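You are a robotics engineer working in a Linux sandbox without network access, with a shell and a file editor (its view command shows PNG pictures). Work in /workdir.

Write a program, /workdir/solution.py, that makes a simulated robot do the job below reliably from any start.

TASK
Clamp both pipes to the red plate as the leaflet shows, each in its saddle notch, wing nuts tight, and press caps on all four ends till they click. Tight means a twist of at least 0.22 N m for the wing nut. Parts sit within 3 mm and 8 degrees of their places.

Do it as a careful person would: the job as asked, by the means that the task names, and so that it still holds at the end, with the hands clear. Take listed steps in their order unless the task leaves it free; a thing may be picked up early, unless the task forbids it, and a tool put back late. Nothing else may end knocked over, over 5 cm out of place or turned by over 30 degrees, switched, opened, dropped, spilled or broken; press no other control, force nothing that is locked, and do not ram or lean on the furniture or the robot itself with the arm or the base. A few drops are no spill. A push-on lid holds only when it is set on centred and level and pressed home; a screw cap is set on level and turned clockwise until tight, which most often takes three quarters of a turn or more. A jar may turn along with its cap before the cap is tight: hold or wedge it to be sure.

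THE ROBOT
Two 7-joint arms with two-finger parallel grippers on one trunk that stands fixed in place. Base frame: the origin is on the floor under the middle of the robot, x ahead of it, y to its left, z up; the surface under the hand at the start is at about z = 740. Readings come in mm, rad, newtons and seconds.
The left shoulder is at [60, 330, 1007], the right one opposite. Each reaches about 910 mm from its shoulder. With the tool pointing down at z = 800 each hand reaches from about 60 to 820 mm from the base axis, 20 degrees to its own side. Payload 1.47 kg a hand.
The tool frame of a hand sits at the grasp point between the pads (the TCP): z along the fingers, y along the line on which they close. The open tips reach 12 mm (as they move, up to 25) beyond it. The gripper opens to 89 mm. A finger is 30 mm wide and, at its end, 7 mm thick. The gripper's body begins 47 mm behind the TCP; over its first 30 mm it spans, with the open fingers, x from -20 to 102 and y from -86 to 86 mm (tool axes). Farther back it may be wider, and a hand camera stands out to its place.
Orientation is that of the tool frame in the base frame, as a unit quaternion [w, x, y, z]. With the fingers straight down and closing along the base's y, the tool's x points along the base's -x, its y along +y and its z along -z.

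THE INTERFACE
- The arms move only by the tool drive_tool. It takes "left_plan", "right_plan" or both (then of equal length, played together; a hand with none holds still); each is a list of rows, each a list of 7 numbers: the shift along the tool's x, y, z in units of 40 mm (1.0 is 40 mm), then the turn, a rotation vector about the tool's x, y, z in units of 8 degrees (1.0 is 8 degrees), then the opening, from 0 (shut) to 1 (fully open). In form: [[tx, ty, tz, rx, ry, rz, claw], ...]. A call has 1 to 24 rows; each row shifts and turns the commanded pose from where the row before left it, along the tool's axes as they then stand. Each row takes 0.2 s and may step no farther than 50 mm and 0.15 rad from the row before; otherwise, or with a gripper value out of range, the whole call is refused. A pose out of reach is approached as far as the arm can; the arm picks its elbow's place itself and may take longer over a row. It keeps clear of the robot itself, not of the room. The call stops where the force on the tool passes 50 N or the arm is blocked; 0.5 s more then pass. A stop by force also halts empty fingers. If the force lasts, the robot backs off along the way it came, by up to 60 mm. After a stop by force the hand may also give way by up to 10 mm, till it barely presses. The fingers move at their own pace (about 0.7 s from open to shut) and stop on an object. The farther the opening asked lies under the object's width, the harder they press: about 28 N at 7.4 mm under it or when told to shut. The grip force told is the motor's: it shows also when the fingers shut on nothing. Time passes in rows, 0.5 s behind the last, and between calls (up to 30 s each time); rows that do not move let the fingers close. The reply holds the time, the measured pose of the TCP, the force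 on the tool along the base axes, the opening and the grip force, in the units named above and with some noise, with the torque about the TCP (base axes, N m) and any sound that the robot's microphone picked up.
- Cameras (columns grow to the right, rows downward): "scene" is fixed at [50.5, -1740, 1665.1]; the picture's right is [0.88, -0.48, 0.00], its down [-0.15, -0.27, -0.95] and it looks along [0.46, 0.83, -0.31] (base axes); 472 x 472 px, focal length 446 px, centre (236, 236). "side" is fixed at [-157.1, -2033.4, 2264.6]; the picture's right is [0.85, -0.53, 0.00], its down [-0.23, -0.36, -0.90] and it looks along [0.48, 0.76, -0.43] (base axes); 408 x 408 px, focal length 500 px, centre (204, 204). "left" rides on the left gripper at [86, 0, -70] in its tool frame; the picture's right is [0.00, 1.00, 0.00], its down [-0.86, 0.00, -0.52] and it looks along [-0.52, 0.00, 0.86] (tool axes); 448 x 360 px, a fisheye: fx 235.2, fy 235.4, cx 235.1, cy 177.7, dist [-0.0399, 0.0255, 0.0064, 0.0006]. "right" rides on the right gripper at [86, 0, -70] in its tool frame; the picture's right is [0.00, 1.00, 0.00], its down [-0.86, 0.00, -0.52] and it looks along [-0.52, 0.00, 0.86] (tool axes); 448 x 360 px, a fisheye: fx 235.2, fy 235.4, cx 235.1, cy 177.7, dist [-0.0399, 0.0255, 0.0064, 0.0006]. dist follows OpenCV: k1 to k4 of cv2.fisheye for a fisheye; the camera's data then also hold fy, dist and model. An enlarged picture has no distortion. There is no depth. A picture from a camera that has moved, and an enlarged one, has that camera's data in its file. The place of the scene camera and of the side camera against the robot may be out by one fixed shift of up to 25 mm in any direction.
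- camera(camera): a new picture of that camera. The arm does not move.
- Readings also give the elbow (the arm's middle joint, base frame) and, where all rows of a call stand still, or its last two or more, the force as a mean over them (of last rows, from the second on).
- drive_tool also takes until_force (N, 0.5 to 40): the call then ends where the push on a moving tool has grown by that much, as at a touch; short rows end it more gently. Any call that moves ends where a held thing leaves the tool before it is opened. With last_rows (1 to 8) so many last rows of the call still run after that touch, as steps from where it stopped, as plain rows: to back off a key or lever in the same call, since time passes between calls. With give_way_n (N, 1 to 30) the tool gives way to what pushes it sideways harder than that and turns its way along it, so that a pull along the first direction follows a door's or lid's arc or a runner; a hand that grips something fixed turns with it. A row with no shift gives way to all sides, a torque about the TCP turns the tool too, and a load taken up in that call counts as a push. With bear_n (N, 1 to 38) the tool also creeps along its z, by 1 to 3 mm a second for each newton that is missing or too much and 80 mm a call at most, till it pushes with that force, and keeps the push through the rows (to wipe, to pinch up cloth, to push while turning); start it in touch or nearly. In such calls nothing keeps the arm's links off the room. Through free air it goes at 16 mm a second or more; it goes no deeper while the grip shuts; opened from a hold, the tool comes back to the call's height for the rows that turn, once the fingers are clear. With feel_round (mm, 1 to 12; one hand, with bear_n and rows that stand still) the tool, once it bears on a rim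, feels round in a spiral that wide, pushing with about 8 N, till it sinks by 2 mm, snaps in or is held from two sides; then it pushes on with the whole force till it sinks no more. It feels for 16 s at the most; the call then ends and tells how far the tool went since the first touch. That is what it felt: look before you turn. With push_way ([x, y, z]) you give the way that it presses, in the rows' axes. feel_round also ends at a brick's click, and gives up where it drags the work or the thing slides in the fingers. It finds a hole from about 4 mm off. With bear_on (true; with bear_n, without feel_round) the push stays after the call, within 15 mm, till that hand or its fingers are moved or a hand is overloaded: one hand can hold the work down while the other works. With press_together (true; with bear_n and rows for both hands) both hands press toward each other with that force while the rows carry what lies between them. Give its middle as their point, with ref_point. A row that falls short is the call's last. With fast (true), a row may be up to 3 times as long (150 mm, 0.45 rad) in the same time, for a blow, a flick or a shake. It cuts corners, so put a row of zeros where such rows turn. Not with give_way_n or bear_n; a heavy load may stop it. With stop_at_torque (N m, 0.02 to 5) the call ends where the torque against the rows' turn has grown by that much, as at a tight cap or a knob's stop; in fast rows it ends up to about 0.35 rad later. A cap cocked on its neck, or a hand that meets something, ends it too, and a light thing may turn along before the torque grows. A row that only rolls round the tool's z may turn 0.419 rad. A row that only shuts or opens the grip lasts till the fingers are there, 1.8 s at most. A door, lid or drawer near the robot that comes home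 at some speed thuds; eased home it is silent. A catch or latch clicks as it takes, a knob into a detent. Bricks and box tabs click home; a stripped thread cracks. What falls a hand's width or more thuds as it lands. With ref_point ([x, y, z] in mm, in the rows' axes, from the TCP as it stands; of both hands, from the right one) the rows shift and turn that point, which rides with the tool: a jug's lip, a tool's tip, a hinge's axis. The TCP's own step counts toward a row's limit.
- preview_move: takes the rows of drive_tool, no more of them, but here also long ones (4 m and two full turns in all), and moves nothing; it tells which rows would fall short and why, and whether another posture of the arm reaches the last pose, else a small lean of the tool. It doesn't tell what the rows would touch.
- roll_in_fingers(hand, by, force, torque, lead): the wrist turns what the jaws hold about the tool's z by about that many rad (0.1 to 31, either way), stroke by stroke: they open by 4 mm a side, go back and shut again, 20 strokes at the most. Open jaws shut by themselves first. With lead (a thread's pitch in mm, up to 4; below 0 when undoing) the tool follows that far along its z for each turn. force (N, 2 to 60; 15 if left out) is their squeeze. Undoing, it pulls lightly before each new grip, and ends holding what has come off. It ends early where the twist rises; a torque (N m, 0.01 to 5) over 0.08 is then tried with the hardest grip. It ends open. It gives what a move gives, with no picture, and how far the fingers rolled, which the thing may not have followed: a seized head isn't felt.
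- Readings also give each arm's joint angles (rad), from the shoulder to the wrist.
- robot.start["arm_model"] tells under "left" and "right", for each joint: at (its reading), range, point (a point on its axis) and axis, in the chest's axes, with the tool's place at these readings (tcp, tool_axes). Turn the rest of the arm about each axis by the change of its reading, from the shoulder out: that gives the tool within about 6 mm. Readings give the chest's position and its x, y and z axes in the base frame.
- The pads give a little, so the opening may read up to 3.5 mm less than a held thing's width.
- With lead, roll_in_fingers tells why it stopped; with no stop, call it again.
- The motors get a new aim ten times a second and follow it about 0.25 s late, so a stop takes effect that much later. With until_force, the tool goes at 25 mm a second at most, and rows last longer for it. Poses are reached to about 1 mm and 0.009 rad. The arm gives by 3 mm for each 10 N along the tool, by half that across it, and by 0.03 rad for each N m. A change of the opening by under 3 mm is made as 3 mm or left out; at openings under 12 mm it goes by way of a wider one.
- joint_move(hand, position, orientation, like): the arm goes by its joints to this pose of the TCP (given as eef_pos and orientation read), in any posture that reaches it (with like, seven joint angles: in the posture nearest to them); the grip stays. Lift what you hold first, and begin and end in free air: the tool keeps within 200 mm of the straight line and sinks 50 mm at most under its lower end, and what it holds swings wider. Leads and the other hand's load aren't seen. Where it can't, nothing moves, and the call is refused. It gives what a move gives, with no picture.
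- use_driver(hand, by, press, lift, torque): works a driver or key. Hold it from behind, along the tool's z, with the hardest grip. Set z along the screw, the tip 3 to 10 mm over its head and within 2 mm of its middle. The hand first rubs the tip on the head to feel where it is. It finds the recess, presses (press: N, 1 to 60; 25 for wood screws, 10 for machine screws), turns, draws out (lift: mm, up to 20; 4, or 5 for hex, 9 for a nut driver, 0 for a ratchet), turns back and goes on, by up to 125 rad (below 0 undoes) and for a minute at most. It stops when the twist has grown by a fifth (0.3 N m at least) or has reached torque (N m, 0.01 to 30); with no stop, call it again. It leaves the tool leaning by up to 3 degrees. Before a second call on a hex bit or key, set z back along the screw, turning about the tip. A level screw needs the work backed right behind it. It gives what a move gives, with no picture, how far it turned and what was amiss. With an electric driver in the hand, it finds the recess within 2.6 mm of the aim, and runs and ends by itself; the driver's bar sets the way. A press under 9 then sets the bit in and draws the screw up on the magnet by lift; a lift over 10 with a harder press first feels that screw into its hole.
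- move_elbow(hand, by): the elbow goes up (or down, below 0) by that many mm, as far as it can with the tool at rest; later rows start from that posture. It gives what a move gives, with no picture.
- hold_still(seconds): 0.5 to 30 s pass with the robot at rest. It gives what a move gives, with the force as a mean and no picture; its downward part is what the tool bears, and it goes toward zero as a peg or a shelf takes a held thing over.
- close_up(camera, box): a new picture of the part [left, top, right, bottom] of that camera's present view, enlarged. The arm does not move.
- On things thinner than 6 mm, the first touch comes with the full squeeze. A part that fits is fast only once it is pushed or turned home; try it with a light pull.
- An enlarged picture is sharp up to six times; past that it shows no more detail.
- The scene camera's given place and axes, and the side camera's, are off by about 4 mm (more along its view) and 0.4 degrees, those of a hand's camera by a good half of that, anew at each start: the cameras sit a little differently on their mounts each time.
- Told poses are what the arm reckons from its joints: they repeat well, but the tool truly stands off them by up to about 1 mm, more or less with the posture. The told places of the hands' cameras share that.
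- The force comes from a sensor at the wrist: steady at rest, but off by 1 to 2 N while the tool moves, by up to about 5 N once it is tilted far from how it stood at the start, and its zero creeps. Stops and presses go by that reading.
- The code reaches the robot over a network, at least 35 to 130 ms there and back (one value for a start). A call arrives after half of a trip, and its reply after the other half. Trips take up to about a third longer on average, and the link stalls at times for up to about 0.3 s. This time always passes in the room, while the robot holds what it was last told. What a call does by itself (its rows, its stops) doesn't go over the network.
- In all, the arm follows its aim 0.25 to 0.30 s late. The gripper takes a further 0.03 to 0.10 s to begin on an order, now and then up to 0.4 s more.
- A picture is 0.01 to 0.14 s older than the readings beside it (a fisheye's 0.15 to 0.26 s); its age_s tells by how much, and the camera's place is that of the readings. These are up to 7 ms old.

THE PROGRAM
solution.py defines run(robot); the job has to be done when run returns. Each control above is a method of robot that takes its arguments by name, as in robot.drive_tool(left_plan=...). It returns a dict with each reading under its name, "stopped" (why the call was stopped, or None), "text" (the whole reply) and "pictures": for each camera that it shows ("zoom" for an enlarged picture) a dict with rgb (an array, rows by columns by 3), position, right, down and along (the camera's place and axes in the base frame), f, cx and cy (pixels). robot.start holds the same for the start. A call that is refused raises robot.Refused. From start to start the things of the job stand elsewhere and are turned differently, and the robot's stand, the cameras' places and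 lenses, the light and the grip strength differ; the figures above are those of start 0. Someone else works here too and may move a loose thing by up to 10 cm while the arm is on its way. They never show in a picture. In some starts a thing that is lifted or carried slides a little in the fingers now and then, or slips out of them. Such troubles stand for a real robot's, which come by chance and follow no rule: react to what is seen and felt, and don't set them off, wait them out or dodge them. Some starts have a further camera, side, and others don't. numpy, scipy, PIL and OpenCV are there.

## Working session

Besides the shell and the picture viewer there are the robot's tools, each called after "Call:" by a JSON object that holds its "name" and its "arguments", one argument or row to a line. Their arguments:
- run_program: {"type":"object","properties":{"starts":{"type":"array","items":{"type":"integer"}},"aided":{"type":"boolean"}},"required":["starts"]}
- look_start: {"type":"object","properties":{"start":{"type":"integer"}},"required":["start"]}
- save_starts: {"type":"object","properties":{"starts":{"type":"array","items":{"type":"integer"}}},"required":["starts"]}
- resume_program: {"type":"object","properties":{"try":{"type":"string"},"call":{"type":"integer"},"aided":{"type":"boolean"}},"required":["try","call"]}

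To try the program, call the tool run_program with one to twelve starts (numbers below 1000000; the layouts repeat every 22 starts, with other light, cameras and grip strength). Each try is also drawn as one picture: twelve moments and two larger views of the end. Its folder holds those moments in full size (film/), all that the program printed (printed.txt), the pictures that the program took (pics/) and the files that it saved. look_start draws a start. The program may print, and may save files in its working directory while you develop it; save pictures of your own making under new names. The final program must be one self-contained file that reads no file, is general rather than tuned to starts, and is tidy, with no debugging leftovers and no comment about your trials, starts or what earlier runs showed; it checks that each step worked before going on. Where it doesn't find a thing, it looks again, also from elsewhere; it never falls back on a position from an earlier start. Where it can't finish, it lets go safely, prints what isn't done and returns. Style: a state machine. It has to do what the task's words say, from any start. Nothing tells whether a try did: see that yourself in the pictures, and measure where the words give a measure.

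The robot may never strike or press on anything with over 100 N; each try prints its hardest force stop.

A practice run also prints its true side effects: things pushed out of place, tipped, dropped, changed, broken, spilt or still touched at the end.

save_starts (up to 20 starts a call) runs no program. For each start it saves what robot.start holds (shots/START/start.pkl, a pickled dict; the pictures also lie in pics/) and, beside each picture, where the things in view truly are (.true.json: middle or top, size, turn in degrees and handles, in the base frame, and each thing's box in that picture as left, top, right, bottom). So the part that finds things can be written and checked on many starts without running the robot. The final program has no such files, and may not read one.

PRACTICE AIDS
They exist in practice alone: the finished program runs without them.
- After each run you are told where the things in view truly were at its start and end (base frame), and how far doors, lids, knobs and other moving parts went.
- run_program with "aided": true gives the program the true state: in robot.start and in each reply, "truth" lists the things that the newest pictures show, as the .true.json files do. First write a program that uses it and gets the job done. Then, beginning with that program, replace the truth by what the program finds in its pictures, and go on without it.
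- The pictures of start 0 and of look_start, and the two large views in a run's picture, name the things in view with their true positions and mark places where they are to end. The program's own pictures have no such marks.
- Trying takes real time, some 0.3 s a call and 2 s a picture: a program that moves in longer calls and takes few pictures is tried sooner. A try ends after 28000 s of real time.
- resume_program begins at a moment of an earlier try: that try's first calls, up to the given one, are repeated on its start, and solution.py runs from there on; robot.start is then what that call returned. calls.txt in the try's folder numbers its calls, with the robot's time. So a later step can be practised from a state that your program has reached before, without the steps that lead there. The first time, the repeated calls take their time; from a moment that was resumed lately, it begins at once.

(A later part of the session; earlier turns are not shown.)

```bash
cd /workdir; cat src/g_job.py
```

```text
# ---------------------------------------------------------------- the job

# The doubt in a part's shift and turn; for a held part, the third figure is along the line of sight.
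ON_ITS_STUD = (1, 1, 4, 1e-6, 1e-6, 0.3)
LEVEL_AND_STRAIGHT = (2, 2, 0.1, 1e-6, 1e-6, 1e-6)
HELD_FAST = (2, 0.3, 0.05, 1e-6, 1e-6, 1e-6)
SLIPPED = (5, 0.5, 2, 0.01, 0.1, 0.01)

WOUND_UP = 125 * DEG
TIGHT = 0.45        # N m
PATIENCE = 30       # how often one step may be planned anew


class Job:
    """The state machine. Each state is a method that returns the name of the next one."""

    def __init__(self, robot):
        self.bench = Bench(robot)
        self.steps = [CLEAR_THE_WAY] + STEPS
        self.skipped = []
        self.effort = self.troubles = self.surveys = self.strokes = 0
        self.traces = {kind: [] for kind in KINDS}      # where parts went missing
        self.arm = self.bench.left
        self.part = None        # the part that is being worked on
        self.move = None        # what is being done with it
        self.held = None        # its pose in the tool's frame, while it is in the fingers
        self.width = 0.0        # the opening read when it was taken
        self.sought = None      # the kind of part that has gone missing
        self.clicked = False    # whether the cap of this step has clicked

    def run(self):
        state = 'set_up'
        while state != 'end':
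            state = self.advance(state)
        for kind, place in self.skipped + self.steps:
            if kind:
                print(f'Not done: the {kind.name} at y = {at(place)[1]:.0f} mm on the plate')

    def advance(self, state):
        self.effort += state in ('set_up', 'choose', 'recover')
        try:
            return getattr(self, state)()
        except Exception as trouble:
            print(f'{state}: {trouble}')
            dev_trace(trouble)
            self.troubles += 1
            if state == 'set_up':
                return state if self.effort < 4 else 'end'
            return 'recover' if state != 'finish' and self.effort < PATIENCE + 5 else 'end'

    @property
    def place(self):
        """Where the part of the present step belongs, as the working arm reckons."""
        return self.arm.plate @ self.steps[0].place

    def missing(self, kind):
        return len(self.bench.parts(kind)) < sum(step.kind is kind for step in self.steps)

    # ---- finding and taking a part

    def set_up(self):
        bench, height = self.bench, 160 + 15 * self.effort
        for arm in bench.arms:
            arm.unwind()
        bench.acquaint(bench.left, height)
        bench.left.move(bench.left.home)
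        bench.left.unwind()
        bench.acquaint(bench.right, height)
        bench.locate_leaflet(bench.right)
        for traces in self.traces.values():
            traces += [carry(bench.plate, (-80, y, 0)) for y in (-90, 90)]
        return 'survey'

    def survey(self):
        self.surveys += 1
        self.bench.survey(self.surveys - 1)
        return 'survey' if self.surveys == 1 and any(map(self.missing, KINDS)) else 'choose'

    def choose(self):
        """Pick the next part and what to do with it."""
        bench, self.part = self.bench, None
        if not self.steps:
            return 'finish'
        if self.effort > PATIENCE:
            return 'give_up'
        kind, place = self.steps[0]
        parts = bench.parts(kind) if kind else list(filter(bench.in_the_way, bench.loose))
        if not parts and not kind:
            return 'next_step'
        if not parts:
            raise Trouble(f'no {kind.name} was found')
        target = at(bench.plate @ place if kind else bench.plate)
        for margin in (0.8, -1.5):
            planners = [Planner(bench, part, place, margin) for part in parts]
            planners.sort(key=lambda each: (not each.part.view, not each.at_once, norm(each.part.middle - target)))
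            for state in filter(None, map(self.adopt, planners)):
                return state
        raise Trouble(f'no grip on the {self.part.kind.name} was found')

    def adopt(self, planner):
        """Settle on the planner's best move that the arm can make. Returns the state that begins it, or None."""
        part = self.part = planner.part
        self.arm = self.bench.nearest_arm(part.middle)
        for move in planner.moves():
            self.move, self.arm = move, move.holds[0].arm
            if not part.seen_by(self.arm) or self.arm.parked:
                return 'inspect'
            if planner.within_joint_limits(move):
                return 'drag' if move.state == 'drag' else 'take'
        return None if part.view else 'inspect'

    def inspect(self):
        """Measure the part from close above, with the arm that is to take it."""
        bench, arm, part, kind = self.bench, self.arm, self.part, self.part.kind
        bench.overlook(arm, part.middle + (kind.view_ahead, 0, 0), kind.view_height + max(0, at(part.pose)[2] - bench.table - 20))
        guesses, spotted = [arm.plate @ inv((part.view.arm if part.view else arm).plate) @ part.pose], bool(part.view)
        bench.loose.remove(part)
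        if not part.view:
            bench.notice(arm.look(), close=True)
            nearby = [other for other in bench.parts(kind) if norm(other.middle - part.middle) < 25]
            if nearby:
                part = self.part = min(nearby, key=lambda other: norm(other.middle - self.part.middle))
                guesses, spotted = kind.variants(part.pose), True
                bench.loose.remove(part)
        view = arm.zoom(corners(kind.marks, part.pose))
        fits = [fit(kind.marks, [view], pose, ON_A_LEVEL) for pose in guesses]
        pose, support = max(fits, key=lambda entry: entry[1])
        dev_note('inspect', kind.name, spotted, *[entry[1] for entry in fits])
        found = Part(kind, pose, view=view) if support > 0.66 else spotted and bench.find(arm, kind, part.middle, [part.pose])
        if found:
            bench.loose.append(found)
        elif self.missing(kind):
            raise Trouble(f'the {kind.name} is not where it was')
        return 'choose'

    def take(self):
        bench, part, kind = self.bench, self.part, self.part.kind
        bench.call(self.arm)
        for arm, grip, slack, _ in self.move.holds:
            bench.travel(arm, part.pose @ grip.tool @ shift(z=-STAND_OFF), opening=grip.width + slack)
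            if arm is self.arm and not self.look_again():
                return 'choose'
            tool = arm.plate @ inv(self.arm.plate) @ part.pose @ grip.tool
            arm.move(tool @ shift(z=-24))
            met = arm.feel(24 * tool[:3, 2], 7, 4) > 2
            doubt = 12 if tilt(part.pose) > UPRIGHT else 0
            if not met:
                arm.grip(max(0.0, grip.width - 12 - doubt))
            if met or not arm.holds(grip.width, doubt):
                bench.tried_grips.append(tool)
                raise Trouble(f'the fingers met something on their way to the {kind.name}' if met else
                              f'the fingers closed to {arm.opening:.0f} mm and do not hold the {kind.name}')
        self.arm.partner = self.move.holds[1].arm if len(self.move.holds) > 1 else None
        self.held, self.width = inv(self.arm.aim) @ part.pose, self.arm.opening
        bench.loose.remove(part)
        if self.move.state not in ('lay_pipe', 'slide'):
            self.arm.move(self.arm.aim @ shift(z=-20), step=10)
        return self.move.state

    def look_again(self):
        """With the fingers just before the part, a second view fixes its pose. Returns whether the plan stands."""
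        part, kind = self.part, self.part.kind
        view = self.arm.zoom(corners(kind.marks, part.pose))
        pose, _ = fit(kind.marks, [part.view, view], part.pose, (3, 3, 2, 1e-6, 1e-6, 0.1), (3, 1.5, 1))
        dev_note('again', kind.name, pose, part.pose, agreement(kind.marks, view, pose, 1), agreement(kind.marks, part.view, pose, 1))
        if agreement(kind.marks, view, pose, 1) < 0.45 or gap(pose, part.pose)[0] > 4:
            raise Trouble(f'the {kind.name} no longer lies as it was seen')
        wrong_way = kind is CAP and not CAP.right_way_round(view, pose)
        part.pose = pose @ turn(z=np.pi * wrong_way)
        return not wrong_way

    def drag(self):
        """Press on the part with the shut fingertips and draw it into the open; a nut may roll onto its foot."""
        arm, part = self.arm, self.part
        self.bench.call(arm)
        tool = part.pose @ self.move.holds[0].grip.tool
        self.bench.tried_grips.append(tool)
        self.bench.travel(arm, raised(tool, 30), opening=0)
        arm.move(raised(tool, 5), step=10)
        arm.touch_down(10)
        arm.press(4)
        arm.follow(arm.path([self.move.goal @ inv(part.pose) @ arm.aim], 3), bear_n=4)
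        arm.aim = arm.measured()
        arm.move(raised(arm.aim, 45), step=15)
        part.pose, part.view = self.move.goal, None
        return 'choose'

    # ---- with a part in the fingers

    def holders(self):
        return [hold.arm for hold in self.move.holds if hold.arm.holds(self.width, 8 * (self.part.kind is NUT))]

    def bring(self, pose):
        """Carry the part to a pose in free air."""
        self.bench.travel(self.arm, pose @ inv(self.held), carry(self.held, self.part.kind.cloud[::10]))
        if len(self.holders()) < len(self.move.holds):
            raise Trouble(f'the {self.part.kind.name} has slipped out of the fingers')

    def examine(self):
        """See how the part sits in the fingers; it may have slid or turned between the pads."""
        arm, kind = self.arm, self.part.kind
        view = arm.zoom(corners(kind.marks, arm.aim @ self.held))
        if view.shows(corners(kind.marks, view.tool @ self.held), 0).mean() < 0.4:
            return
        x, _, z = kind.middle(self.held) - at(arm.mount)
        pads = shift(z=18) @ turn(y=np.arctan2(x, z))
        marks = [shape.moved(inv(pads) @ self.held) for shape in kind.marks]
        for slack, reaches, most, enough in ((HELD_FAST, (2, 1, 1), 1.5, 0.6), (SLIPPED, (7, 4, 2, 1, 1), 12, 0.45)):
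            moved, support = fit(marks, [view], view.tool @ pads, slack, reaches, view.tool @ pads)
            distance, angle = gap(moved, view.tool @ pads)
            dev_note('held', kind.name, inv(view.tool) @ moved, pads, support)
            if support > enough and distance < most and angle < 10 * DEG:
                self.held = inv(view.tool) @ moved @ inv(pads) @ self.held
                return
        if kind not in PIPES:
            raise Trouble(f'the {kind.name} has turned in the fingers')

    def put(self, *poses, step=10.0):
        self.arm.move(*(pose @ inv(self.held) for pose in poses), step=step)

    def height_over(self, pose):
        return at(self.arm.aim @ self.held)[2] - at(pose)[2]

    def let_go(self, pose):
        """Open the fingers and draw them up, leaving the part in that pose."""
        arms = [hold.arm for hold in self.move.holds]
        self.part.pose, self.part.view, self.held, self.arm.partner = pose, None, None, None
        for arm in arms:
            arm.grip(arm.opening + 9)
        for arm in arms:
            arm.move(raised(arm.aim, 45), step=15)

    def set_down(self):
        arm, kind = self.arm, self.part.kind
        self.bring(raised(self.move.goal, 16))
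        if not arm.feel((0, 0, -12), 6, 3):
            arm.feel((0, 0, -8), 2.5, 1)
        self.let_go(kind.settled(self.move.goal))
        self.bench.loose.append(self.part)
        if tilt(arm.aim @ DOWN) > 40 * DEG:
            self.bench.park(arm)
        return 'choose'

    def slide(self):
        self.put(raised(self.move.goal, 1.5), step=6)
        self.put(self.move.goal)
        self.let_go(self.move.goal)
        self.bench.loose.append(self.part)
        return 'choose'

    def slip_on(self):
        """Lower a saddle or a cover over its stud."""
        arm, goal = self.arm, self.move.goal
        height = STUD_TOP - at(self.steps[0].place)[2]
        self.bring(raised(goal, height + 10))
        self.examine()
        self.put(raised(goal, height + 2))
        if arm.feel((0, 0, -9), 4, 1) > 2:
            arm.press(10, feel_round=3)
        arm.feel((0, 0, -self.height_over(goal) - 3), 9, 4)
        dev_note('seat', self.height_over(goal), arm.reading('contact_force'))
        if self.height_over(goal) > 5.5:
            raise Trouble(f'the {self.part.kind.name} sticks {self.height_over(goal):.0f} mm above its seat')
        self.let_go(goal)
        return 'check'

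    def lay_pipe(self):
        """Both hands carry the outer pipe level; one hand carries the inner pipe tipped and folds it down."""
        arm, hold, goal = self.arm, self.move.holds[0], self.move.goal
        if gap(arm.aim @ self.held, goal)[0] < 6:
            self.put(raised(arm.aim @ self.held, 3), raised(goal, 3))
        elif arm.partner:
            self.bring(raised(goal, 50))
            self.examine()
            self.put(raised(goal, 12))
        else:
            if tilt(arm.aim @ self.held) < PIPE_TILT - 8 * DEG:
                self.put(*(raised(pose, 2) for pose in swung_up(hold, arm.aim @ self.held)))
            self.bring(raised(swung_up(hold, goal)[-1], 45))
            self.examine()
            self.put(*(raised(pose, 1) for pose in swung_up(hold, goal)[::-1]), raised(goal, 5))
        arm.feel((0, 0, -self.height_over(goal) - 4), 7, 2)
        dev_note('seat', self.height_over(goal))
        self.let_go(goal)
        return 'check'

    # ---- the wing nuts

    def start_nut(self):
        """Set the nut on its stud and turn it on as far as the wrist goes."""
        arm, goal = self.arm, self.move.goal
        goal = goal @ turn(z=WOUND_UP - arm.twist(goal @ inv(self.held)))
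        self.bring(raised(goal, 12))
        self.examine()
        self.put(raised(goal, 2))
        if arm.feel((0, 0, -11), 3, 1) > 6:
            arm.press(8, feel_round=3)
        if self.height_over(goal) > -1.5:
            raise Trouble('the wing nut does not go onto its stud')
        held, self.held, self.strokes = self.held, None, 0
        axis = shift(*at(arm.aim @ held))
        arm.follow([axis @ turn(z=-angle) @ inv(axis) @ arm.aim for angle in np.linspace(0, 2 * WOUND_UP, 36)], bear_n=4)
        arm.aim = arm.measured()
        self.part.pose = arm.aim @ held
        return 'screw'

    def wings_grip(self):
        """The tool's pose on the wings from which the wrist can make half a turn."""
        return min((self.part.pose @ grip.tool for grip in NUT.flats(5.5)),
                   key=lambda tool: abs(self.arm.twist(tool) - np.pi / 2))

    def reach_nut(self):
        """Go back to a nut that sits on its stud."""
        self.part.pose, self.strokes = NUT.settled(self.part.pose), 0
        self.bench.hover(self.arm, raised(self.wings_grip(), 20))
        return 'screw'

    def grip_wings(self):
        """Let go of the nut, measure it, swing back and grip its wings. Returns its height over the cover plate."""
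        arm, nut = self.arm, self.part
        arm.grip(50)
        guess = shift(*at(self.place)[:2], at(nut.pose)[2]) @ turn(z=heading(nut.pose))
        nut.pose, support = fit(NUT.marks, [arm.zoom(corners(NUT.marks, guess))], guess, ON_ITS_STUD)
        self.strokes += 1
        if self.strokes < 3 or at(nut.pose)[2] - at(self.place)[2] < 1.2: dev_note('stroke', self.strokes, at(nut.pose)[2] - at(self.place)[2], support, nut.pose, guess)
        if support < 0.4 or self.strokes > 30:
            raise Trouble('the wing nut does not run down its stud')
        tool = self.wings_grip()
        arm.roll(arm.twist(arm.aim) - arm.twist(tool))
        arm.move(tool)
        arm.grip(0)
        return at(nut.pose)[2] - at(self.place)[2]

    def turn_nut(self, angle, **options):
        """Returns whether the nut went that far without a stop."""
        arm, start = self.arm, self.arm.aim
        free = arm.roll(angle, **options)
        if 'bear_n' in options:
            arm.aim = arm.measured()
        self.part.pose = arm.aim @ inv(start) @ self.part.pose
        return free

    def screw(self):
        """Half a turn; the first ones bear down on the nut, and the last ones are slow."""
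        height = self.grip_wings()
        bearing_down = {'bear_n': 4} if height > 7.9 else {}
        if self.turn_nut(np.pi, step=0.41 if height > 2.2 else 0.14, stop_at_torque=0.3, **bearing_down):
            return 'screw'
        if height > 2.5:
            raise Trouble(f'the wing nut binds {height:.0f} mm above the cover plate')
        return 'tighten'

    def tighten(self):
        """With a fresh grip, turn on in small steps until the twist is well over what is asked."""
        arm = self.arm
        self.grip_wings()
        for _ in range(15):
            self.turn_nut(4 * DEG, step=0.04)
            dev_note(arm.reading('ft_torque')[2], arm.opening)
            if arm.reading('ft_torque')[2] > (TIGHT if arm.opening < 7 else TIGHT / 1.5):
                arm.grip(34)
                arm.move(raised(arm.aim, 45), step=15)
                return 'check'
        return 'screw'

    # ---- the caps

    def start_cap(self):
        """Push the cap onto the end of its pipe; a picture of the hexagon and a touch on its top give the line."""
        arm, hexagon = self.arm, self.move.goal @ shift(-CAP_HOME)
        before = shift(CAP_HOME - 21)
        self.bring(hexagon @ before)
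        self.examine()
        seen, support = fit([HEXAGON], [arm.zoom(corners([HEXAGON], hexagon))], hexagon, LEVEL_AND_STRAIGHT, (3, 1.5, 1))
        dev_note('hexagon', seen, hexagon, support)
        if support > 0.5:
            hexagon = seen
        self.put(raised(hexagon @ before, CAP_ON_TOP + 5), raised(hexagon, CAP_ON_TOP + 5))
        hexagon = at_height(hexagon, at(arm.touch_down(11) @ self.held)[2] - CAP_ON_TOP)
        dev_note('touch', hexagon, seen)
        self.put(raised(hexagon, CAP_ON_TOP + 5), raised(hexagon @ before, CAP_ON_TOP + 5), hexagon @ before)
        goal = hexagon @ shift(CAP_HOME)
        _, short = arm.shove(goal @ inv(self.held), goal[:3, 0], 14, 1)
        self.clicked = arm.snapped
        if short > 4.5 and not self.clicked:
            self.put(hexagon @ before)
            raise Trouble('the cap does not go onto the pipe')
        self.let_go(goal)
        return 'press_cap'

    def press_cap(self):
        """Push the cap home from behind with the shut fingers, until it clicks."""
        arm, cap = self.arm, shift(*at(self.part.pose)) @ turn(z=heading(self.place))
        for depth in (7, 10, 4):
            if not self.clicked:
                tool = min((cap @ grasp((-25, 0, 0), yaw, 0, depth).tool for yaw in (np.pi, 0)), key=arm.strain)
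                behind = shift(*-12 * cap[:3, 0]) @ tool
                self.bench.travel(arm, behind, opening=0)
                hardest, _ = arm.shove(tool, cap[:3, 0], 42, 6)
                self.clicked = arm.snapped
                arm.move(behind, step=5)
                if hardest < 5 and not self.clicked:
                    raise Trouble('the cap is no longer on the pipe')
        if not self.clicked:
            raise Trouble('the cap does not click')
        self.part.pose = cap
        return 'check'

    # ---- checking, and what follows on trouble

    def sits(self, pose, leeway=(3, 3, 4)):
        """Whether a part in that pose is in the place of the present step."""
        off = inv(self.place) @ pose
        angle = tilt(off) if self.part.kind is NUT else norm(rotvec(off))
        return (np.abs(at(off)) < leeway).all() and min(angle, np.pi - angle) < 6 * DEG

    def check(self):
        arm, part, kind = self.arm, self.part, self.part.kind
        self.bench.overlook(arm, part.middle + (kind.view_ahead, 0, 0), kind.view_height + 40)
        view = arm.zoom(corners(kind.marks, part.pose))
        pose, support = fit(kind.marks, [view], part.pose, ON_A_LEVEL)
        dev_note('check', kind.name, pose, self.place, support)
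        if support < 0.3 or not self.sits(pose, (5, 3, 4) if kind in (CAP, *PIPES) else (3, 3, 4)):
            raise Trouble(f'the {kind.name} is not in its place')
        if kind in PIPES and np.abs(kind.hexagons(inv(self.place) @ pose)[:, 0]).max() > 2.4 and self.effort < PATIENCE / 2:
            self.bench.loose.append(Part(kind, pose, view=view))
            return 'choose'
        return 'next_step'

    def next_step(self):
        if self.steps.pop(0).kind:
            self.bench.mounted.append(self.part)
        self.part, self.clicked, self.effort, self.troubles = None, False, 0, 0
        return 'choose'

    def recover(self):
        """Put down what is still in the fingers, draw both hands back, and find out how things lie."""
        bench, part = self.bench, self.part
        if self.held is not None:
            holders = self.holders()
            if len(holders) == len(self.move.holds) and self.move.state not in ('set_down', 'slide') and self.move.goal is not part.pose:
                back = Move(self.move.holds, part.pose, 'lay_pipe' if part.kind in PIPES else 'set_down')
                self.move = back if part.kind in PIPES else next(Planner(bench, part).relays(back.holds), back)
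                return self.move.state
            part.pose, self.held = self.arm.aim @ self.held, None
            if len(holders) < 2:
                self.arm.partner = None
            for arm in holders[:1]:
                arm.feel((0, 0, min(-1, bench.table + 2 - lowest(arm.aim, arm.opening))), 6, 4)
        self.arm.partner = None
        for arm in bench.arms:
            bench.retire(arm)
        self.sought, self.part = part.kind if part else self.steps[0].kind if self.steps else None, None
        if part:
            bench.loose = [other for other in bench.loose if other is not part]
            self.traces[part.kind].append(part.middle)
        if self.effort > PATIENCE:
            return 'choose'
        return 'search' if part or self.sought and self.troubles > 1 else 'survey'

    def search(self):
        """Look for a missing part round where it was: first as it would lie on a level, then anyhow, then everywhere."""
        bench, kind, traces = self.bench, self.sought, self.traces[self.sought]
        traces.insert(0, traces.pop())
        near = np.r_[traces[0][:2], bench.table + 30]
        self.arm = bench.nearest_arm(near)
        in_place = kind is self.steps[0].kind and norm((kind.middle(self.place) - near)[:2]) < 50
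        if self.troubles % 2 and not in_place:
            bench.overlook(self.arm, near + (90, 0, 0), 335)
            bench.notice(self.arm.look(), [kind])
            if not self.missing(kind):
                return 'choose'
        self.part = bench.find(self.arm, kind, near, [self.place] if in_place else [])
        if self.part is None:
            return 'survey'
        dev_note('found', kind.name, self.part.pose)
        if kind is self.steps[0].kind and self.sits(self.part.pose, {NUT: (4, 4, 17), CAP: (16, 4, 4)}.get(kind, (3, 3, 4))):
            return {NUT: 'reach_nut', CAP: 'press_cap'}.get(kind, 'check')
        bench.loose.append(self.part)
        return 'choose'

    def give_up(self):
        """The job goes on without a cap, but not without any other part."""
        self.skipped.append(self.steps.pop(0))
        self.clicked, self.effort = False, 0
        return 'choose' if self.skipped[-1].kind in (None, CAP) else 'finish'

    def finish(self):
        """Draw the hands back and look once more at the nuts and caps, which show whether the rest has stayed."""
        bench, arm = self.bench, self.bench.left
        for each in bench.arms:
            bench.retire(each)
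        bench.overlook(arm, carry(bench.plate, (20, 0, 0)), 335)
        view = arm.zoom(carry(bench.plate, FINISHED_CLOUD))
        for part in bench.mounted:
            if part.kind in (NUT, CAP):
                pose, support = fit(part.kind.marks, [view], part.pose, ON_A_LEVEL)
                dev_note('final', part.kind.name, pose, part.pose, support)
                if support < 0.2 or gap(pose, part.pose)[0] > 5:
                    print(f'Not done: a {part.kind.name} no longer shows in its place')
        return 'end'


def run(robot):
    Job(robot).run()
```

```bash
cd /workdir; cat src/a_head.py
```

```text
"""Clamp two U-pipes to the red plate and cap their ends.

Lengths are in mm, angles in rad, and poses are 4 x 4 matrices in the base frame.
Parts are spotted by colour in the pictures of the hand cameras and measured by
fitting their outlines. A state machine takes the leaflet's steps in order and
checks each one before it goes on.
"""
import contextlib
import itertools
from collections import namedtuple

import cv2
import numpy as np
from scipy import fft, ndimage
from scipy.optimize import least_squares
from scipy.spatial import ConvexHull, cKDTree
from scipy.spatial.transform import Rotation

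DEG = np.pi / 180


class Trouble(Exception):
    """A step did not go as planned; the message says what was noticed."""


# ---------------------------------------------------------------- poses

def shift(x=0.0, y=0.0, z=0.0):
    pose = np.eye(4)
    pose[:3, 3] = x, y, z
    return pose


def turn(x=0.0, y=0.0, z=0.0):
    pose = np.eye(4)
    pose[:3, :3] = Rotation.from_rotvec([x, y, z]).as_matrix()
    return pose


def inv(pose):
    return np.linalg.inv(pose)


def at(pose):
    return pose[:3, 3]


def rotvec(pose):
    return Rotation.from_matrix(pose[:3, :3]).as_rotvec()


def carry(pose, points):
    return np.asarray(points, float) @ pose[:3, :3].T + at(pose)


def nudge(pose, by):
    """The pose shifted by by[:3] and turned about its own origin by by[3:], in the outer axes."""
    return shift(*(at(pose) + by[:3])) @ turn(*by[3:]) @ shift(*-at(pose)) @ pose


def raised(pose, height):
    return shift(z=height) @ pose


def at_height(pose, z):
    return raised(pose, z - at(pose)[2])


def norm(vector):
    return float(np.linalg.norm(vector))


def wrap(angle):
    return (angle + np.pi) % (2 * np.pi) - np.pi


def heading(pose):
    """The turn about the vertical, as told by the pose's y axis."""
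    return np.arctan2(-pose[0, 1], pose[1, 1])


def tilt(pose):
    """The angle between the pose's z axis and the vertical."""
    return np.arccos(np.clip(pose[2, 2], -1, 1))


def gap(a, b):
    """The distance and the angle between two poses."""
    return norm(at(a) - at(b)), norm(rotvec(inv(a) @ b))


DOWN = turn(y=np.pi)


def upright(position, yaw):
    """A tool pose with the fingers straight down; at yaw 0 the camera is on the robot's side."""
    return shift(*position) @ turn(z=yaw) @ DOWN


# ---------------------------------------------------------------- shapes

class Shape:
    """A union of convex solids that stands out by one colour, except where the hiders cross its outline."""

    def __init__(self, colour, solids, hiders=()):
        self.colour = colour
        self.solids = solids
        self.hiders = list(hiders)
        self.corners = np.vstack(solids)

    def moved(self, pose):
        return Shape(self.colour, *([carry(pose, solid) for solid in group] for group in (self.solids, self.hiders)))


def corners(shapes, pose=np.eye(4)):
    return carry(pose, np.vstack([shape.corners for shape in shapes]))


def wireframe(solids):
    """Points a few mm apart on the edges and faces of convex solids."""
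    lines = []
    for solid in solids:
        edges = {tuple(sorted(pair)) for face in ConvexHull(solid).simplices for pair in itertools.combinations(face, 2)}
        lines += [np.linspace(solid[a], solid[b], int(norm(solid[a] - solid[b]) / 4) + 2) for a, b in edges]
    points = np.vstack(lines)
    return points[np.unique(np.round(points / 1.5), axis=0, return_index=True)[1]]


def block(xs, ys, zs):
    return np.array(list(itertools.product(xs, ys, zs)), float)


def slab(half_x, half_y, low, high):
    return block((-half_x, half_x), (-half_y, half_y), (low, high))


def grid(xs, ys, z, pitch):
    """Points that cover a level rectangle."""
    return block(*(np.linspace(*span, int(np.ptp(span) / pitch) + 2) for span in (xs, ys)), (z,))


def ring(radius, z=0.0, sides=24):
    angles = np.arange(sides) * 2 * np.pi / sides
    return np.c_[radius * np.sin(angles), radius * np.cos(angles), np.full(sides, z)]


def rod(radius, low, high, sides=24):
    return np.r_[ring(radius, low, sides), ring(radius, high, sides)]


ALONG_X = turn(y=np.pi / 2)

# The plate's frame lies in the middle of its top, with x away from the robot.
PLATE_HEIGHT = 26.0
PAD_TOP = 2.85
STACK_TOP = 35.5
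STUD_TOP = 49.0
STUDS = [shift(-47.1, 85.1), shift(-47.1, -85.1)]
PLATE = [Shape('red', [slab(87.6, 135.1, -6, 0)]),
         Shape('not red', [carry(stud, slab(16.7, 35.5, 0, PAD_TOP)) for stud in STUDS]
               + [slab(8.4, 38.4, 0, 0.1) + (-57.2, 0, 0)])]
PLATE_EDGES = wireframe([solid for shape in PLATE for solid in shape.solids]
                        + [carry(stud, rod(4, 0, STUD_TOP, 8)) for stud in STUDS]
                        + [block(xs, (-15, 15), (0, 19)) for xs in ((4, 14), (32, 54), (72, 84))]
                        + [rod(9, -PLATE_HEIGHT, 7, 8) + corner for corner in block((-73, 73), (-121, 121), (0,))])
PLATE_CLOUD = np.r_[PLATE_EDGES, grid((-87.6, 87.6), (-135.1, 135.1), 0, 6)]


def over_plate(plate, points, margin=0.0):
    """Which points lie within the plate's outline, grown by margin."""
    return (np.abs(carry(inv(plate), points)[..., :2]) < np.array([87.6, 135.1]) + margin).all(axis=-1)


# A saddle's, a cover's and a nut's frame lies in the middle of its underside, with y along it.
SADDLE_HEIGHT = 13.6
NOTCH_HEIGHT = 14.0
COVER_HEIGHT = 4.5


def saddle_shape():
    arc = np.linspace(0.05, np.pi - 0.05, 7)
    top = [(-33.85, SADDLE_HEIGHT)]
    for middle in (-20.1, 20.1):
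        top += zip(middle - 8.26 * np.cos(arc), NOTCH_HEIGHT - 8.26 * np.sin(arc))
    top.append((33.85, SADDLE_HEIGHT))
    return Shape('green', [np.array([(x, y, z) for x in (-15.1, 15.1) for y, z in (a, b, (a[0], 0), (b[0], 0))])
                           for a, b in zip(top, top[1:])])


def nut_shape():
    wing = [(6.8, 11.2), (7.45, 2.8), (10.9, 3.4), (17.8, 9.95), (19.3, 15.1), (17.9, 19.5), (14.2, 20), (10.7, 17.2)]
    wings = [np.array([(x, side * y, z) for x in (-2.2, 2.2) for y, z in wing]) for side in (1, -1)]
    return Shape('yellow', [np.r_[ring(8.4), ring(7.3, 11.2)]] + wings)


def pipe_path(half_span, depth, bend):
    """Points (x, y, heading) on a pipe's centre line; its frame lies between the two hexagons."""
    half = [(-20.5, -half_span, 0.0)]
    half += [(depth - bend + bend * np.sin(a), bend - half_span - bend * np.cos(a), a)
             for a in np.linspace(0, np.pi / 2, 7)]
    return half + [(x, -y, np.pi - a) for x, y, a in half[::-1]]


HEXAGON = Shape('yellow', [carry(ALONG_X, rod(12.7, -7.5, 7.5, 6))], [carry(ALONG_X, rod(8, 7.5, 60))])


def pipe_shapes(half_span, depth, bend):
    rings = [carry(shift(x, y) @ turn(z=a) @ ALONG_X, ring(8, 0, 16)) for x, y, a in pipe_path(half_span, depth, bend)]
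    left, right = (HEXAGON.moved(shift(y=y)) for y in (half_span, -half_span))
    return [Shape('yellow', left.solids + right.solids, left.hiders + right.hiders),
            Shape('steel', [np.r_[a, b] for a, b in zip(rings, rings[1:])])]


# ---------------------------------------------------------------- the gripper

FULL_OPENING = 88.9
CAMERA_TILT = np.arcsin(0.5172)
MOUNT = shift(85.8, 0, -69.9) @ turn(y=-CAMERA_TILT) @ turn(z=np.pi / 2)


def tip_reach(opening):
    """How far the fingertips reach beyond the TCP."""
    return np.sqrt(55 ** 2 - (opening / 2 - 9) ** 2) - 30


def both_sides(boxes):
    boxes = np.array(boxes, float)
    return np.r_[boxes, np.sort(boxes * (1, -1, 1), axis=1)]


def finger_boxes(opening):
    """The two fingers as they look: boxes (low corner, high corner) in the tool frame."""
    tip, face = tip_reach(opening) - 1.9, opening / 2
    return both_sides([[(-13.9, face, tip - 36), (13.9, face + 1, tip)],
                       [(-16.4, face + 1, tip - 38), (16.4, face + 7, tip - 1)],
                       [(-8.1, face + 1, tip - 38), (8.1, face + 14.1, tip - 9.75)]])


def finger_shape(opening):
    return Shape('dark', [block(*box.T) for box in finger_boxes(opening)])


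def sight_boxes(opening):
    """What of the gripper stands in the camera's view: fingers, links and palm."""
    tip, face = tip_reach(opening), opening / 2
    links = both_sides([[(-17, face, tip - 56), (17, face + 24, tip - 38)],
                        [(-12, face + 5, -90), (12, face + 42, tip - 54)]])
    return np.r_[finger_boxes(opening), links, [[(-26, -56, -80), (32, 56, -46)]]]


def hand_boxes(opening):
    """All of the hand that may touch things: also the fingertips, body, camera, plug and wrist."""
    tip, face = tip_reach(opening), opening / 2
    return np.r_[sight_boxes(opening), both_sides([[(-15, face, tip - 10), (15, face + 7, tip)]]),
                 [[(-38, -50, -190), (38, 50, -80)], [(30, -22, -135), (112, 22, -47)],
                  [(-60, -17, -122), (-30, 17, -79)], [(-55, -55, -300), (55, 55, -185)]]]


def clearance(tool, opening, obstacles):
    """The least distance between the hand and the obstacle points; below 0 where they overlap."""
    points, least = carry(inv(tool), obstacles), 20.0
    points = points[(np.abs(points - (25, 0, -135)) < (110, 110, 185)).all(axis=1)]
    for low, high in hand_boxes(opening):
        outside = np.maximum(low - points, points - high)
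        outside = outside[outside.max(axis=1) < least]
        if len(outside):
            depth = outside.max(axis=1)
            least = min(least, np.where(depth > 0, np.linalg.norm(np.maximum(outside, 0), axis=1), depth).min())
    return least


def lowest(tool, opening):
    """The height of the hand's lowest point."""
    low, high = hand_boxes(opening).transpose(1, 0, 2) * tool[2, :3]
    return at(tool)[2] + np.minimum(low, high).sum(axis=1).min()


# The tool's pose in the frame of the part, and the part's width between the pads.
Grip = namedtuple('Grip', 'tool width cost')


def grasp(point, yaw, width, depth, offset=0.0, lean=0.0, cost=0.0):
    """A grip from above on a point, with the fingertips that deep below it.

    The point lies offset toward the camera from the pads' middle, and a lean lifts the camera.
    """
    x = offset - 13 * np.sin(lean)
    z = tip_reach(width) - (depth - (x + 15 * np.sign(lean)) * np.sin(lean)) / np.cos(lean)
    tool = upright(point, yaw) @ turn(y=lean) @ shift(-x, 0, -z)
    return Grip(tool, width, cost + abs(lean) / (8 * DEG))
```

```bash
cd /workdir; cat src/c_arm.py src/f_plan.py
```

```text
# ---------------------------------------------------------------- an arm

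class Arm:
    """One arm with its gripper and camera; aim is the pose that it was last sent to."""

    def __init__(self, robot, name):
        self.robot, self.name = robot, name
        self.side = 1 if name == 'left' else -1
        self.shoulder = np.array([60.0, self.side * 330.0])
        self.home = upright((380, self.side * 430, 1000), np.pi)
        self.reply = robot.start
        self.aim = self.measured()
        self.claw = 1.0
        self.mount = MOUNT
        self.grey = np.full(3, 110, np.float32)
        self.lens = View(robot.start['pictures'][name], self)
        self.plate = None
        self.parked = False
        self.snapped = False    # whether a snap has been heard
        self.partner = None     # the other arm, while it holds the same part and follows every move

    def reading(self, what):
        return np.asarray(self.reply[f'{self.name}_{what}'], float)

    @property
    def opening(self):
        return float(self.reading('width'))

    @property
    def table(self):
        return at(self.plate)[2] - PLATE_HEIGHT

    def measured(self):
        pose = shift(*self.reading('eef_pos'))
        pose[:3, :3] = Rotation.from_quat(np.roll(self.reading('orientation'), -1)).as_matrix()
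        return pose

    def posture(self, pose):
        """The tool's lean (a level rotation vector) and its yaw, unwrapped round the wrist's middle."""
        axis = np.cross([0, 0, -1], pose[:3, 2])
        lean = axis / max(norm(axis), 1e-9) * np.arccos(np.clip(-pose[2, 2], -1, 1))
        middle = self.easy_yaw(carry(pose, (0, 0, -250)))
        return lean, middle + wrap(heading(turn(*-lean) @ pose) - middle)

    def easy_yaw(self, point):
        """The yaw at which the wrist is in the middle of its travel."""
        x, y = point[:2] - self.shoulder
        return np.pi + np.arctan2(y, x)

    def twist(self, pose):
        return self.posture(pose)[1] - self.easy_yaw(carry(pose, (0, 0, -250)))

    def strain(self, pose):
        """How near the pose lies to the limits of the arm's reach and the wrist's travel; 1 is at a limit."""
        wrist = carry(pose, (0, 0, -250))
        reach = norm(wrist - (*self.shoulder, 1007))
        return max((reach - 595) / 100, (330 - reach) / 100, (abs(self.twist(pose)) / DEG - 90) / 60, 0)

    def within_reach(self, pose):
        """The pose, drawn toward the shoulder as far as it takes."""
        while self.strain(pose) > 0.8 and norm(at(pose)[:2] - self.shoulder) > 450:
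            pose = shift(*0.01 * (self.shoulder - at(pose)[:2])) @ pose
        return pose

    def figures(self, pose):
        return np.r_[at(pose), np.hstack(self.posture(pose))]

    def between(self, start, goal, count):
        """So many poses that lead evenly from start to goal, the way round that the wrist can go."""
        return [shift(*q[:3]) @ turn(*q[3:6]) @ turn(z=q[6]) @ DOWN
                for q in np.linspace(self.figures(start), self.figures(goal), count + 1)[1:]]

    def path(self, goals, step, start=None):
        """Poses from the aim, or another start, through the goals, each within one row of the one before."""
        poses = [self.aim if start is None else start]
        for goal in goals:
            way = self.figures(goal) - self.figures(poses[-1])
            swing = (norm(way[3:6]) + abs(way[6])) / (0.05 if self.partner else 0.14)
            poses += self.between(poses[-1], goal, int(max(norm(way[:3]) / step, swing)) + 1)
        return poses

    def rows(self, poses):
        steps = [inv(a) @ b for a, b in zip(poses, poses[1:])]
        return [[*map(float, at(step) / 40), *map(float, rotvec(step) / (8 * DEG)), self.claw] for step in steps]

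    def follow(self, poses, **options):
        """Drive along poses that begin at the aim. Returns whether it got through without a stop."""
        paths = {self: poses}
        if self.partner:
            paths[self.partner] = [pose @ inv(self.aim) @ self.partner.aim for pose in poses]
        for first in range(0, len(poses) - 1, 24):
            legs = {arm: path[first:first + 25] for arm, path in paths.items()}
            reply = self.robot.drive_tool(**{f'{arm.name}_plan': arm.rows(leg) for arm, leg in legs.items()}, **options)
            for arm, leg in legs.items():
                arm.reply, arm.parked = reply, False
                arm.aim = arm.measured() if reply['stopped'] else leg[-1]
            self.snapped |= any(sound in str(reply.get('heard')) for sound in ('snap', 'click'))
            if reply['stopped']:
                return False
        return True

    def move(self, *goals, step=45.0, opening=None):
        """Go through free air."""
        if opening is not None:
            self.claw = min(1.0, opening / FULL_OPENING)
        arms = list(filter(None, (self, self.partner)))
        for way in (goals, goals[-1:]):
            if not self.follow(self.path(way, step) + [goals[-1]] * 2):
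                raise Trouble(f'the {self.name} arm was stopped: {self.reply["stopped"]}')
            if all([arm.arrived() for arm in arms]):
                return
            dev_note('short', at(self.aim) - at(goals[-1]), gap(self.aim, goals[-1])[1] / DEG, self.reading('contact_force'), self.reading('joint angles'))
        raise Trouble(f'the {self.name} arm fell short by {gap(self.aim, goals[-1])[0]:.0f} mm')

    def arrived(self):
        """Whether the tool is at its aim; if not, the aim becomes the pose that it has reached."""
        if gap(self.aim, self.measured())[0] > 2:
            self.rest()
        distance, angle = gap(self.aim, self.measured())
        if distance > 3 or angle > 2 * DEG:
            self.aim = self.measured()
            return False
        return True

    def roll(self, angle, step=0.41, **options):
        """Turn about the tool's z, clockwise as seen from above. Returns whether it got through without a stop."""
        start, count = self.aim, int(abs(angle) / step) + 1
        return self.follow([start @ turn(z=part) for part in np.linspace(0, angle, count + 1)], **options)

    def reaches(self, *goals):
        """Whether the arm could go through the goals from where it stands."""
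        reply = self.robot.preview_move(**{f'{self.name}_plan': self.rows([self.aim] + [
            pose for start, goal in zip((self.aim, *goals), goals) for pose in self.between(start, goal, 4)])})
        dev_note('preview', reply) if 'fall short' in str(reply) else None
        return f'{self.name} hand would fall short' not in reply

    def feel(self, way, force, step=2.0):
        """Move by way until the push grows by force. Returns the part of the way that is left."""
        start, way = self.aim, np.asarray(way, float)
        if self.follow(self.path([shift(*way) @ start], step), until_force=force):
            return 0.0
        gone = (at(self.aim) - at(start)) @ way / norm(way)
        self.aim = shift(*(way * gone / norm(way))) @ start
        return norm(way) - gone

    def press(self, force, **options):
        """Let the tool creep on until it pushes with that force."""
        self.follow([self.aim] * 3, bear_n=force, **options)
        dev_note('press', self.reply['text'].split('chest axes')[1].split('\n')[1:])
        self.aim = self.measured()

    def shove(self, goal, way, force, beyond):
        """Push along way to the goal, or at most so far beyond it, until the force is reached or something snaps.

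        The tool keeps to the line through the goal until it touches, and from then on yields to the sides.
        Returns the hardest push, and how far short of the goal it ended.
        """
        self.rest()
        zero, hardest, self.snapped = self.reading('contact_force'), 0.0, False
        for _ in range(24):
            felt, off = self.reading('contact_force') - zero, at(goal) - at(self.measured())
            push, short = -felt @ way, off @ way
            hardest = max(hardest, push)
            dev_note('shove', -off, felt, self.reply.get('heard', ''))
            if self.snapped or push > force or short < -beyond:
                break
            aside = 0.2 * (felt + push * way) if hardest > 2.5 else 0.7 * (off - short * way)
            step = way * min(4.0, 1 + 0.4 * (force - push)) + aside
            if not self.follow(self.path([shift(*step) @ self.aim], 1.5)):
                break
        self.follow(self.path([shift(*(at(self.measured()) - at(self.aim))) @ self.aim], 8))
        return hardest, short

    def touch_down(self, reach):
        """Go down lightly onto something within reach. Returns the tool's pose there."""
        if not self.feel((0, 0, -reach), 2.5, 1):
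            raise Trouble(f'the {self.name} hand did not touch what it should have')
        self.rest()
        return self.measured()

    def grip(self, opening):
        """Drive the fingers to the opening, or until they hold something; returns the opening read."""
        self.claw = min(1.0, opening / FULL_OPENING)
        self.follow([self.aim] * 2)
        return self.opening

    def rest(self, seconds=0.5):
        self.reply = self.robot.hold_still(seconds=seconds)

    def holds(self, width, doubt=0.0):
        """Whether the fingers press on something that wide."""
        return self.reading('grasp_force') > 6 and max(1.5, width - 4 - doubt) < self.opening < width + 2.5 + doubt

    def unwind(self):
        """Go home by the joints, into a posture from which the whole table is reached."""
        self.reply = self.robot.joint_move(hand=self.name, position=at(self.home).tolist(), orientation=[0, 1, 0, 0],
                                           like=[0, -0.34, 0, 2.35, 0, 1.14, 0])
        self.aim, self.parked = self.measured(), True

    def look(self):
        return self.noted(self.robot.camera(camera=self.name)['pictures'][self.name])

    def zoom(self, points, margin=8.0):
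        """An enlarged picture of the points and so many mm around them."""
        seen = carry(inv(self.aim @ self.mount), points)
        uv = self.lens.pixels(seen)
        half = max(np.ptp(uv, axis=0).max() / 2 + margin * self.lens.focal[0] / norm(seen.mean(axis=0)), 38)
        middle = np.clip((uv.min(axis=0) + uv.max(axis=0)) / 2, 0, self.lens.size)
        box = np.r_[np.maximum(middle - half, 0), np.minimum(middle + half, self.lens.size)]
        return self.noted(self.robot.close_up(camera=self.name, box=[int(v) for v in box])['pictures']['zoom'])

    def noted(self, picture):
        """A picture tells the tool's pose finely, so the aim is drawn toward it."""
        view = View(picture, self)
        self.aim = nudge(self.aim, 0.5 * np.r_[at(view.tool) - at(self.aim), rotvec(view.tool @ inv(self.aim))])
        return view


# ---------------------------------------------------------------- choosing grips

# An arm's grip on a part, approached with the fingers slack wider than the part.
Hold = namedtuple('Hold', 'arm grip slack cost')
# The holds to take a part with, the pose to bring it to, and the state that does so.
Move = namedtuple('Move', 'holds goal state')

STAND_OFF = 36.0
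PIPE_TILT = 70 * DEG


def swung_up(hold, pose):
    """Poses that swing the inner pipe's held leg up round the other: so tipped, it does not turn in one hand."""
    side = np.sign(at(hold.grip.tool)[1])
    free_leg = shift(y=-side * INNER.half_span)
    return [pose @ free_leg @ turn(x=angle) @ inv(free_leg)
            for angle in np.linspace(side * 4 * DEG, side * PIPE_TILT - np.arcsin(pose[2, 1]), 9)]


class Planner:
    """The ways to move a loose part toward its place on the plate or, without a place, out of the way.

    margin is the least room that the hand must have where it takes the part.
    """

    def __init__(self, bench, part, place=None, margin=0.8):
        self.bench, self.part, self.kind, self.place, self.margin = bench, part, part.kind, place, margin
        self.obstacles = bench.obstacles(part)
        ready = place is not None and (tilt(part.pose) < UPRIGHT or self.kind in PIPES)
        self.at_once = self.direct(part.pose) if ready else []

    def moves(self):
        """All of them, best first; a part under the plate's edge is slid out rather than lifted."""
        pose, kind = self.part.pose, self.kind
        slides = (move for grips in (kind.grips(pose) + kind.drags(pose), kind.clasps(pose))
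                  for move in itertools.islice(self.slides(self.holds(pose, grips)), 4))
        return itertools.chain(slides, self.lifts()) if self.overhung(pose) else itertools.chain(self.lifts(), slides)

    def lifts(self):
        pose = self.part.pose
        yield from self.at_once[:6]
        for grips in () if self.kind in PIPES else (self.kind.grips, self.kind.clasps):
            holds = self.holds(pose, grips(pose))
            if tilt(pose) > 8 * DEG:
                yield from itertools.islice(self.tippings(holds), 8)
            yield from itertools.islice(self.relays(holds), 4)

    def overhung(self, pose):
        cloud = carry(pose, self.kind.cloud)
        return (over_plate(self.bench.plate, cloud, 2) & (cloud[:, 2] < self.bench.table + 15)).any()

    def room(self, tool, *openings):
        """How near the hand comes to the table or an obstacle."""
        return min(min(clearance(tool, opening, self.obstacles), 7 * (lowest(tool, opening) - self.bench.table + 1))
                   for opening in openings)

    def holds(self, pose, grips):
        """The holds that can be taken on the part in that pose, cheapest first."""
        holds = []
        for grip in sorted(grips, key=lambda grip: grip.cost):
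            tool = pose @ grip.tool
            back = tool @ shift(z=-STAND_OFF)
            approach = [tool @ shift(z=-STAND_OFF / 2), back, raised(back, 30)] if tool[2, 2] > -0.99 else []
            arms = [arm for arm in self.bench.arms if arm.strain(tool) < 1
                    and not (self.kind is OUTER and at(grip.tool)[1] * arm.side < 0)]
            failures = sum(gap(tool, other)[0] < 8 and gap(tool, other)[1] < 15 * DEG for other in self.bench.tried_grips)
            slacks = (14, 7) if grip.width else (0,)
            for slack in slacks if arms and len(holds) < 80 else ():
                room = self.room(tool, grip.width, grip.width + slack)
                if room > self.margin and all(self.room(pose, grip.width + slack) > self.margin for pose in approach):
                    cost = grip.cost + max(0, 6 - room) + (slacks[0] - slack) / 3 + 5 * failures
                    holds += [Hold(arm, grip, slack, cost + 3 * arm.strain(tool) + 3 * (not self.part.seen_by(arm)))
                              for arm in arms]
        return sorted(holds, key=lambda hold: hold.cost)

    def cost(self, hold, goal, least_room):
        """What it costs to bring the part to the goal with that hold; infinite where it cannot be done."""
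        tool, width = goal @ hold.grip.tool, hold.grip.width
        if hold.arm.strain(tool) > 1 or self.room(tool, width, width + 8) < least_room:
            return np.inf
        return hold.cost + 3 * hold.arm.strain(tool)

    def direct(self, pose):
        """The ways from that pose straight to the place, best first; the outer pipe takes both hands."""
        def cost(hold, goal):
            poses = [goal] + [swung_up(hold, end)[-1] for end in (pose, goal) if self.kind is INNER]
            return max(self.cost(hold, each, 0.2) for each in poses)

        ways = sorted(((cost(hold, goal), hold, goal) for hold in self.holds(pose, self.kind.grips(pose))
                       for goal in self.kind.seats(hold.arm.plate @ self.place)), key=lambda way: way[0])
        state = {INNER: 'lay_pipe', OUTER: 'lay_pipe', NUT: 'start_nut', CAP: 'start_cap'}.get(self.kind, 'slip_on')
        moves = [Move([hold], goal, state) for total, hold, goal in ways if total < np.inf]
        if self.kind is OUTER:
            lefts, rights = ([move for move in moves if move.holds[0].arm is arm][:2] for arm in self.bench.arms)
            return [Move(left.holds + right.holds, left.goal, state) for left in lefts for right in rights]
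        return moves

    def landing(self, hold, spot, tool):
        """The pose in which the part, or the fingertips just below it, touch down at the spot, with the tool turned as given."""
        pose = tool @ inv(hold.grip.tool)
        bottom = self.kind.underside(pose) - np.clip(self.kind.underside(pose) - lowest(tool, hold.grip.width), 0, 3)
        return shift(*(spot - (*self.kind.middle(pose)[:2], bottom))) @ pose

    def tippings(self, holds):
        """Ways to lean the hand over so that the part falls onto its foot or, if it is upside down, onto its side."""
        ways, spots = [], self.bench.free_spots(self.part, 45)
        for hold, lean in itertools.product(holds, np.arange(-15, 66, 5) * DEG):
            tool = upright((0, 0, 0), np.pi) @ turn(y=lean)
            pose = self.landing(hold, np.zeros(3), tool)
            slant = tilt(self.kind.righted(pose))
            if lowest(pose @ hold.grip.tool, hold.grip.width) > 1:
                if slant < UPRIGHT:
                    ways.append((hold.cost + slant / (5 * DEG), hold, tool))
                elif tilt(self.part.pose) > 107 * DEG and abs(slant - 96 * DEG) < 20 * DEG:
                    ways.append((hold.cost + 20 + abs(slant - 96 * DEG) / (3 * DEG), hold, tool))
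        for _, hold, tool in distinct(sorted(ways, key=lambda way: way[0]), lambda a, b: a[1].arm is b[1].arm):
            shoulder = hold.arm.shoulder
            near = [spot for spot in spots if 380 < norm(spot[:2] - shoulder) < 640]
            for spot in sorted(near, key=lambda spot: norm(spot[:2] - (430, 0)))[:160:2]:
                goals = (self.landing(hold, spot, turn(z=bearing(spot[:2] - shoulder) + swing * DEG) @ tool)
                         for swing in (45, -45, 70, -70))
                yield from itertools.islice((Move([hold], goal, 'set_down') for goal in goals
                                             if self.cost(hold, goal, 10) < np.inf), 1)

    def relays(self, holds):
        """Ways to a free spot; a part that stands there must be able to go straight on to its place."""
        bench, onward = self.bench, self.place is not None and tilt(self.part.pose) < UPRIGHT
        spots = sorted(bench.free_spots(self.part, 50), key=lambda spot: norm(spot[:2] - (400, 0)))[:60:2]
        if onward and self.kind is not CAP and not any(over_plate(bench.plate, part.middle) for part in bench.loose):
            spots.insert(0, carry(bench.plate, (-45, 0, 0)))
        for hold, spot, yaw in itertools.product(holds[:3], spots, (np.pi, np.pi / 2, -np.pi / 2)):
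            tool = self.part.pose @ hold.grip.tool
            goal = self.landing(hold, spot, turn(z=yaw - heading(tool)) @ tool)
            if self.cost(hold, goal, 2) < np.inf and (not onward or self.direct(self.kind.settled(goal))):
                yield Move([hold], goal, 'set_down')

    def slides(self, holds):
        """Ways to slide the part over the table: a pipe to where it can be taken to its place, others into the open."""
        def handy(goal):
            if self.kind in PIPES:
                return not self.overhung(goal) and self.direct(goal)
            return room(goal) > 20 and self.kind.middle(goal)[0] > at(self.bench.plate)[0] + FRONT

        def room(goal):
            return tree.query(carry(goal, self.kind.cloud[::3]))[0].min()

        pose, tree = self.part.pose, cKDTree(self.obstacles)
        if self.kind not in PIPES and self.kind.underside(pose) > self.bench.table + 4:
            return
        least = min(8, room(pose) - 1)
        ways = np.array([(x, y, 0, 0, 0, -share * heading(pose))
                         for x in range(-90, 61, 15) for y in range(-120, 121, 15) for share in {0, self.kind in PIPES}])
        for hold, way in itertools.product(holds[:2], sorted(ways, key=lambda way: norm(way * (1.5, 1, 0, 0, 0, 100)))):
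            poses = [nudge(pose, way * share) for share in np.linspace(0, 1 + 12 / max(norm(way), 1), 7)[1:]]
            if (all(room(each) > least for each in poses) and self.cost(hold, poses[-1], 3) < np.inf
                    and all(self.cost(hold, each, self.margin - 0.8) < np.inf for each in poses)
                    and handy(nudge(pose, way)) and handy(poses[-1])):
                yield Move([hold], poses[-1], 'slide' if hold.grip.width else 'drag')

    def within_joint_limits(self, move):
        """Whether the arm gets through the move from the posture that it is in."""
        hold, ends = move.holds[0], (self.part.pose, move.goal)
        if self.kind is INNER and move.state == 'lay_pipe':
            between = [swung_up(hold, pose)[-1] for pose in ends]
        else:
            between = [at_height(pose, self.bench.table + 100) for pose in ends]
        return hold.arm.reaches(*(pose @ hold.grip.tool for pose in (raised(ends[0], 100), ends[0], *between, ends[1])))
```

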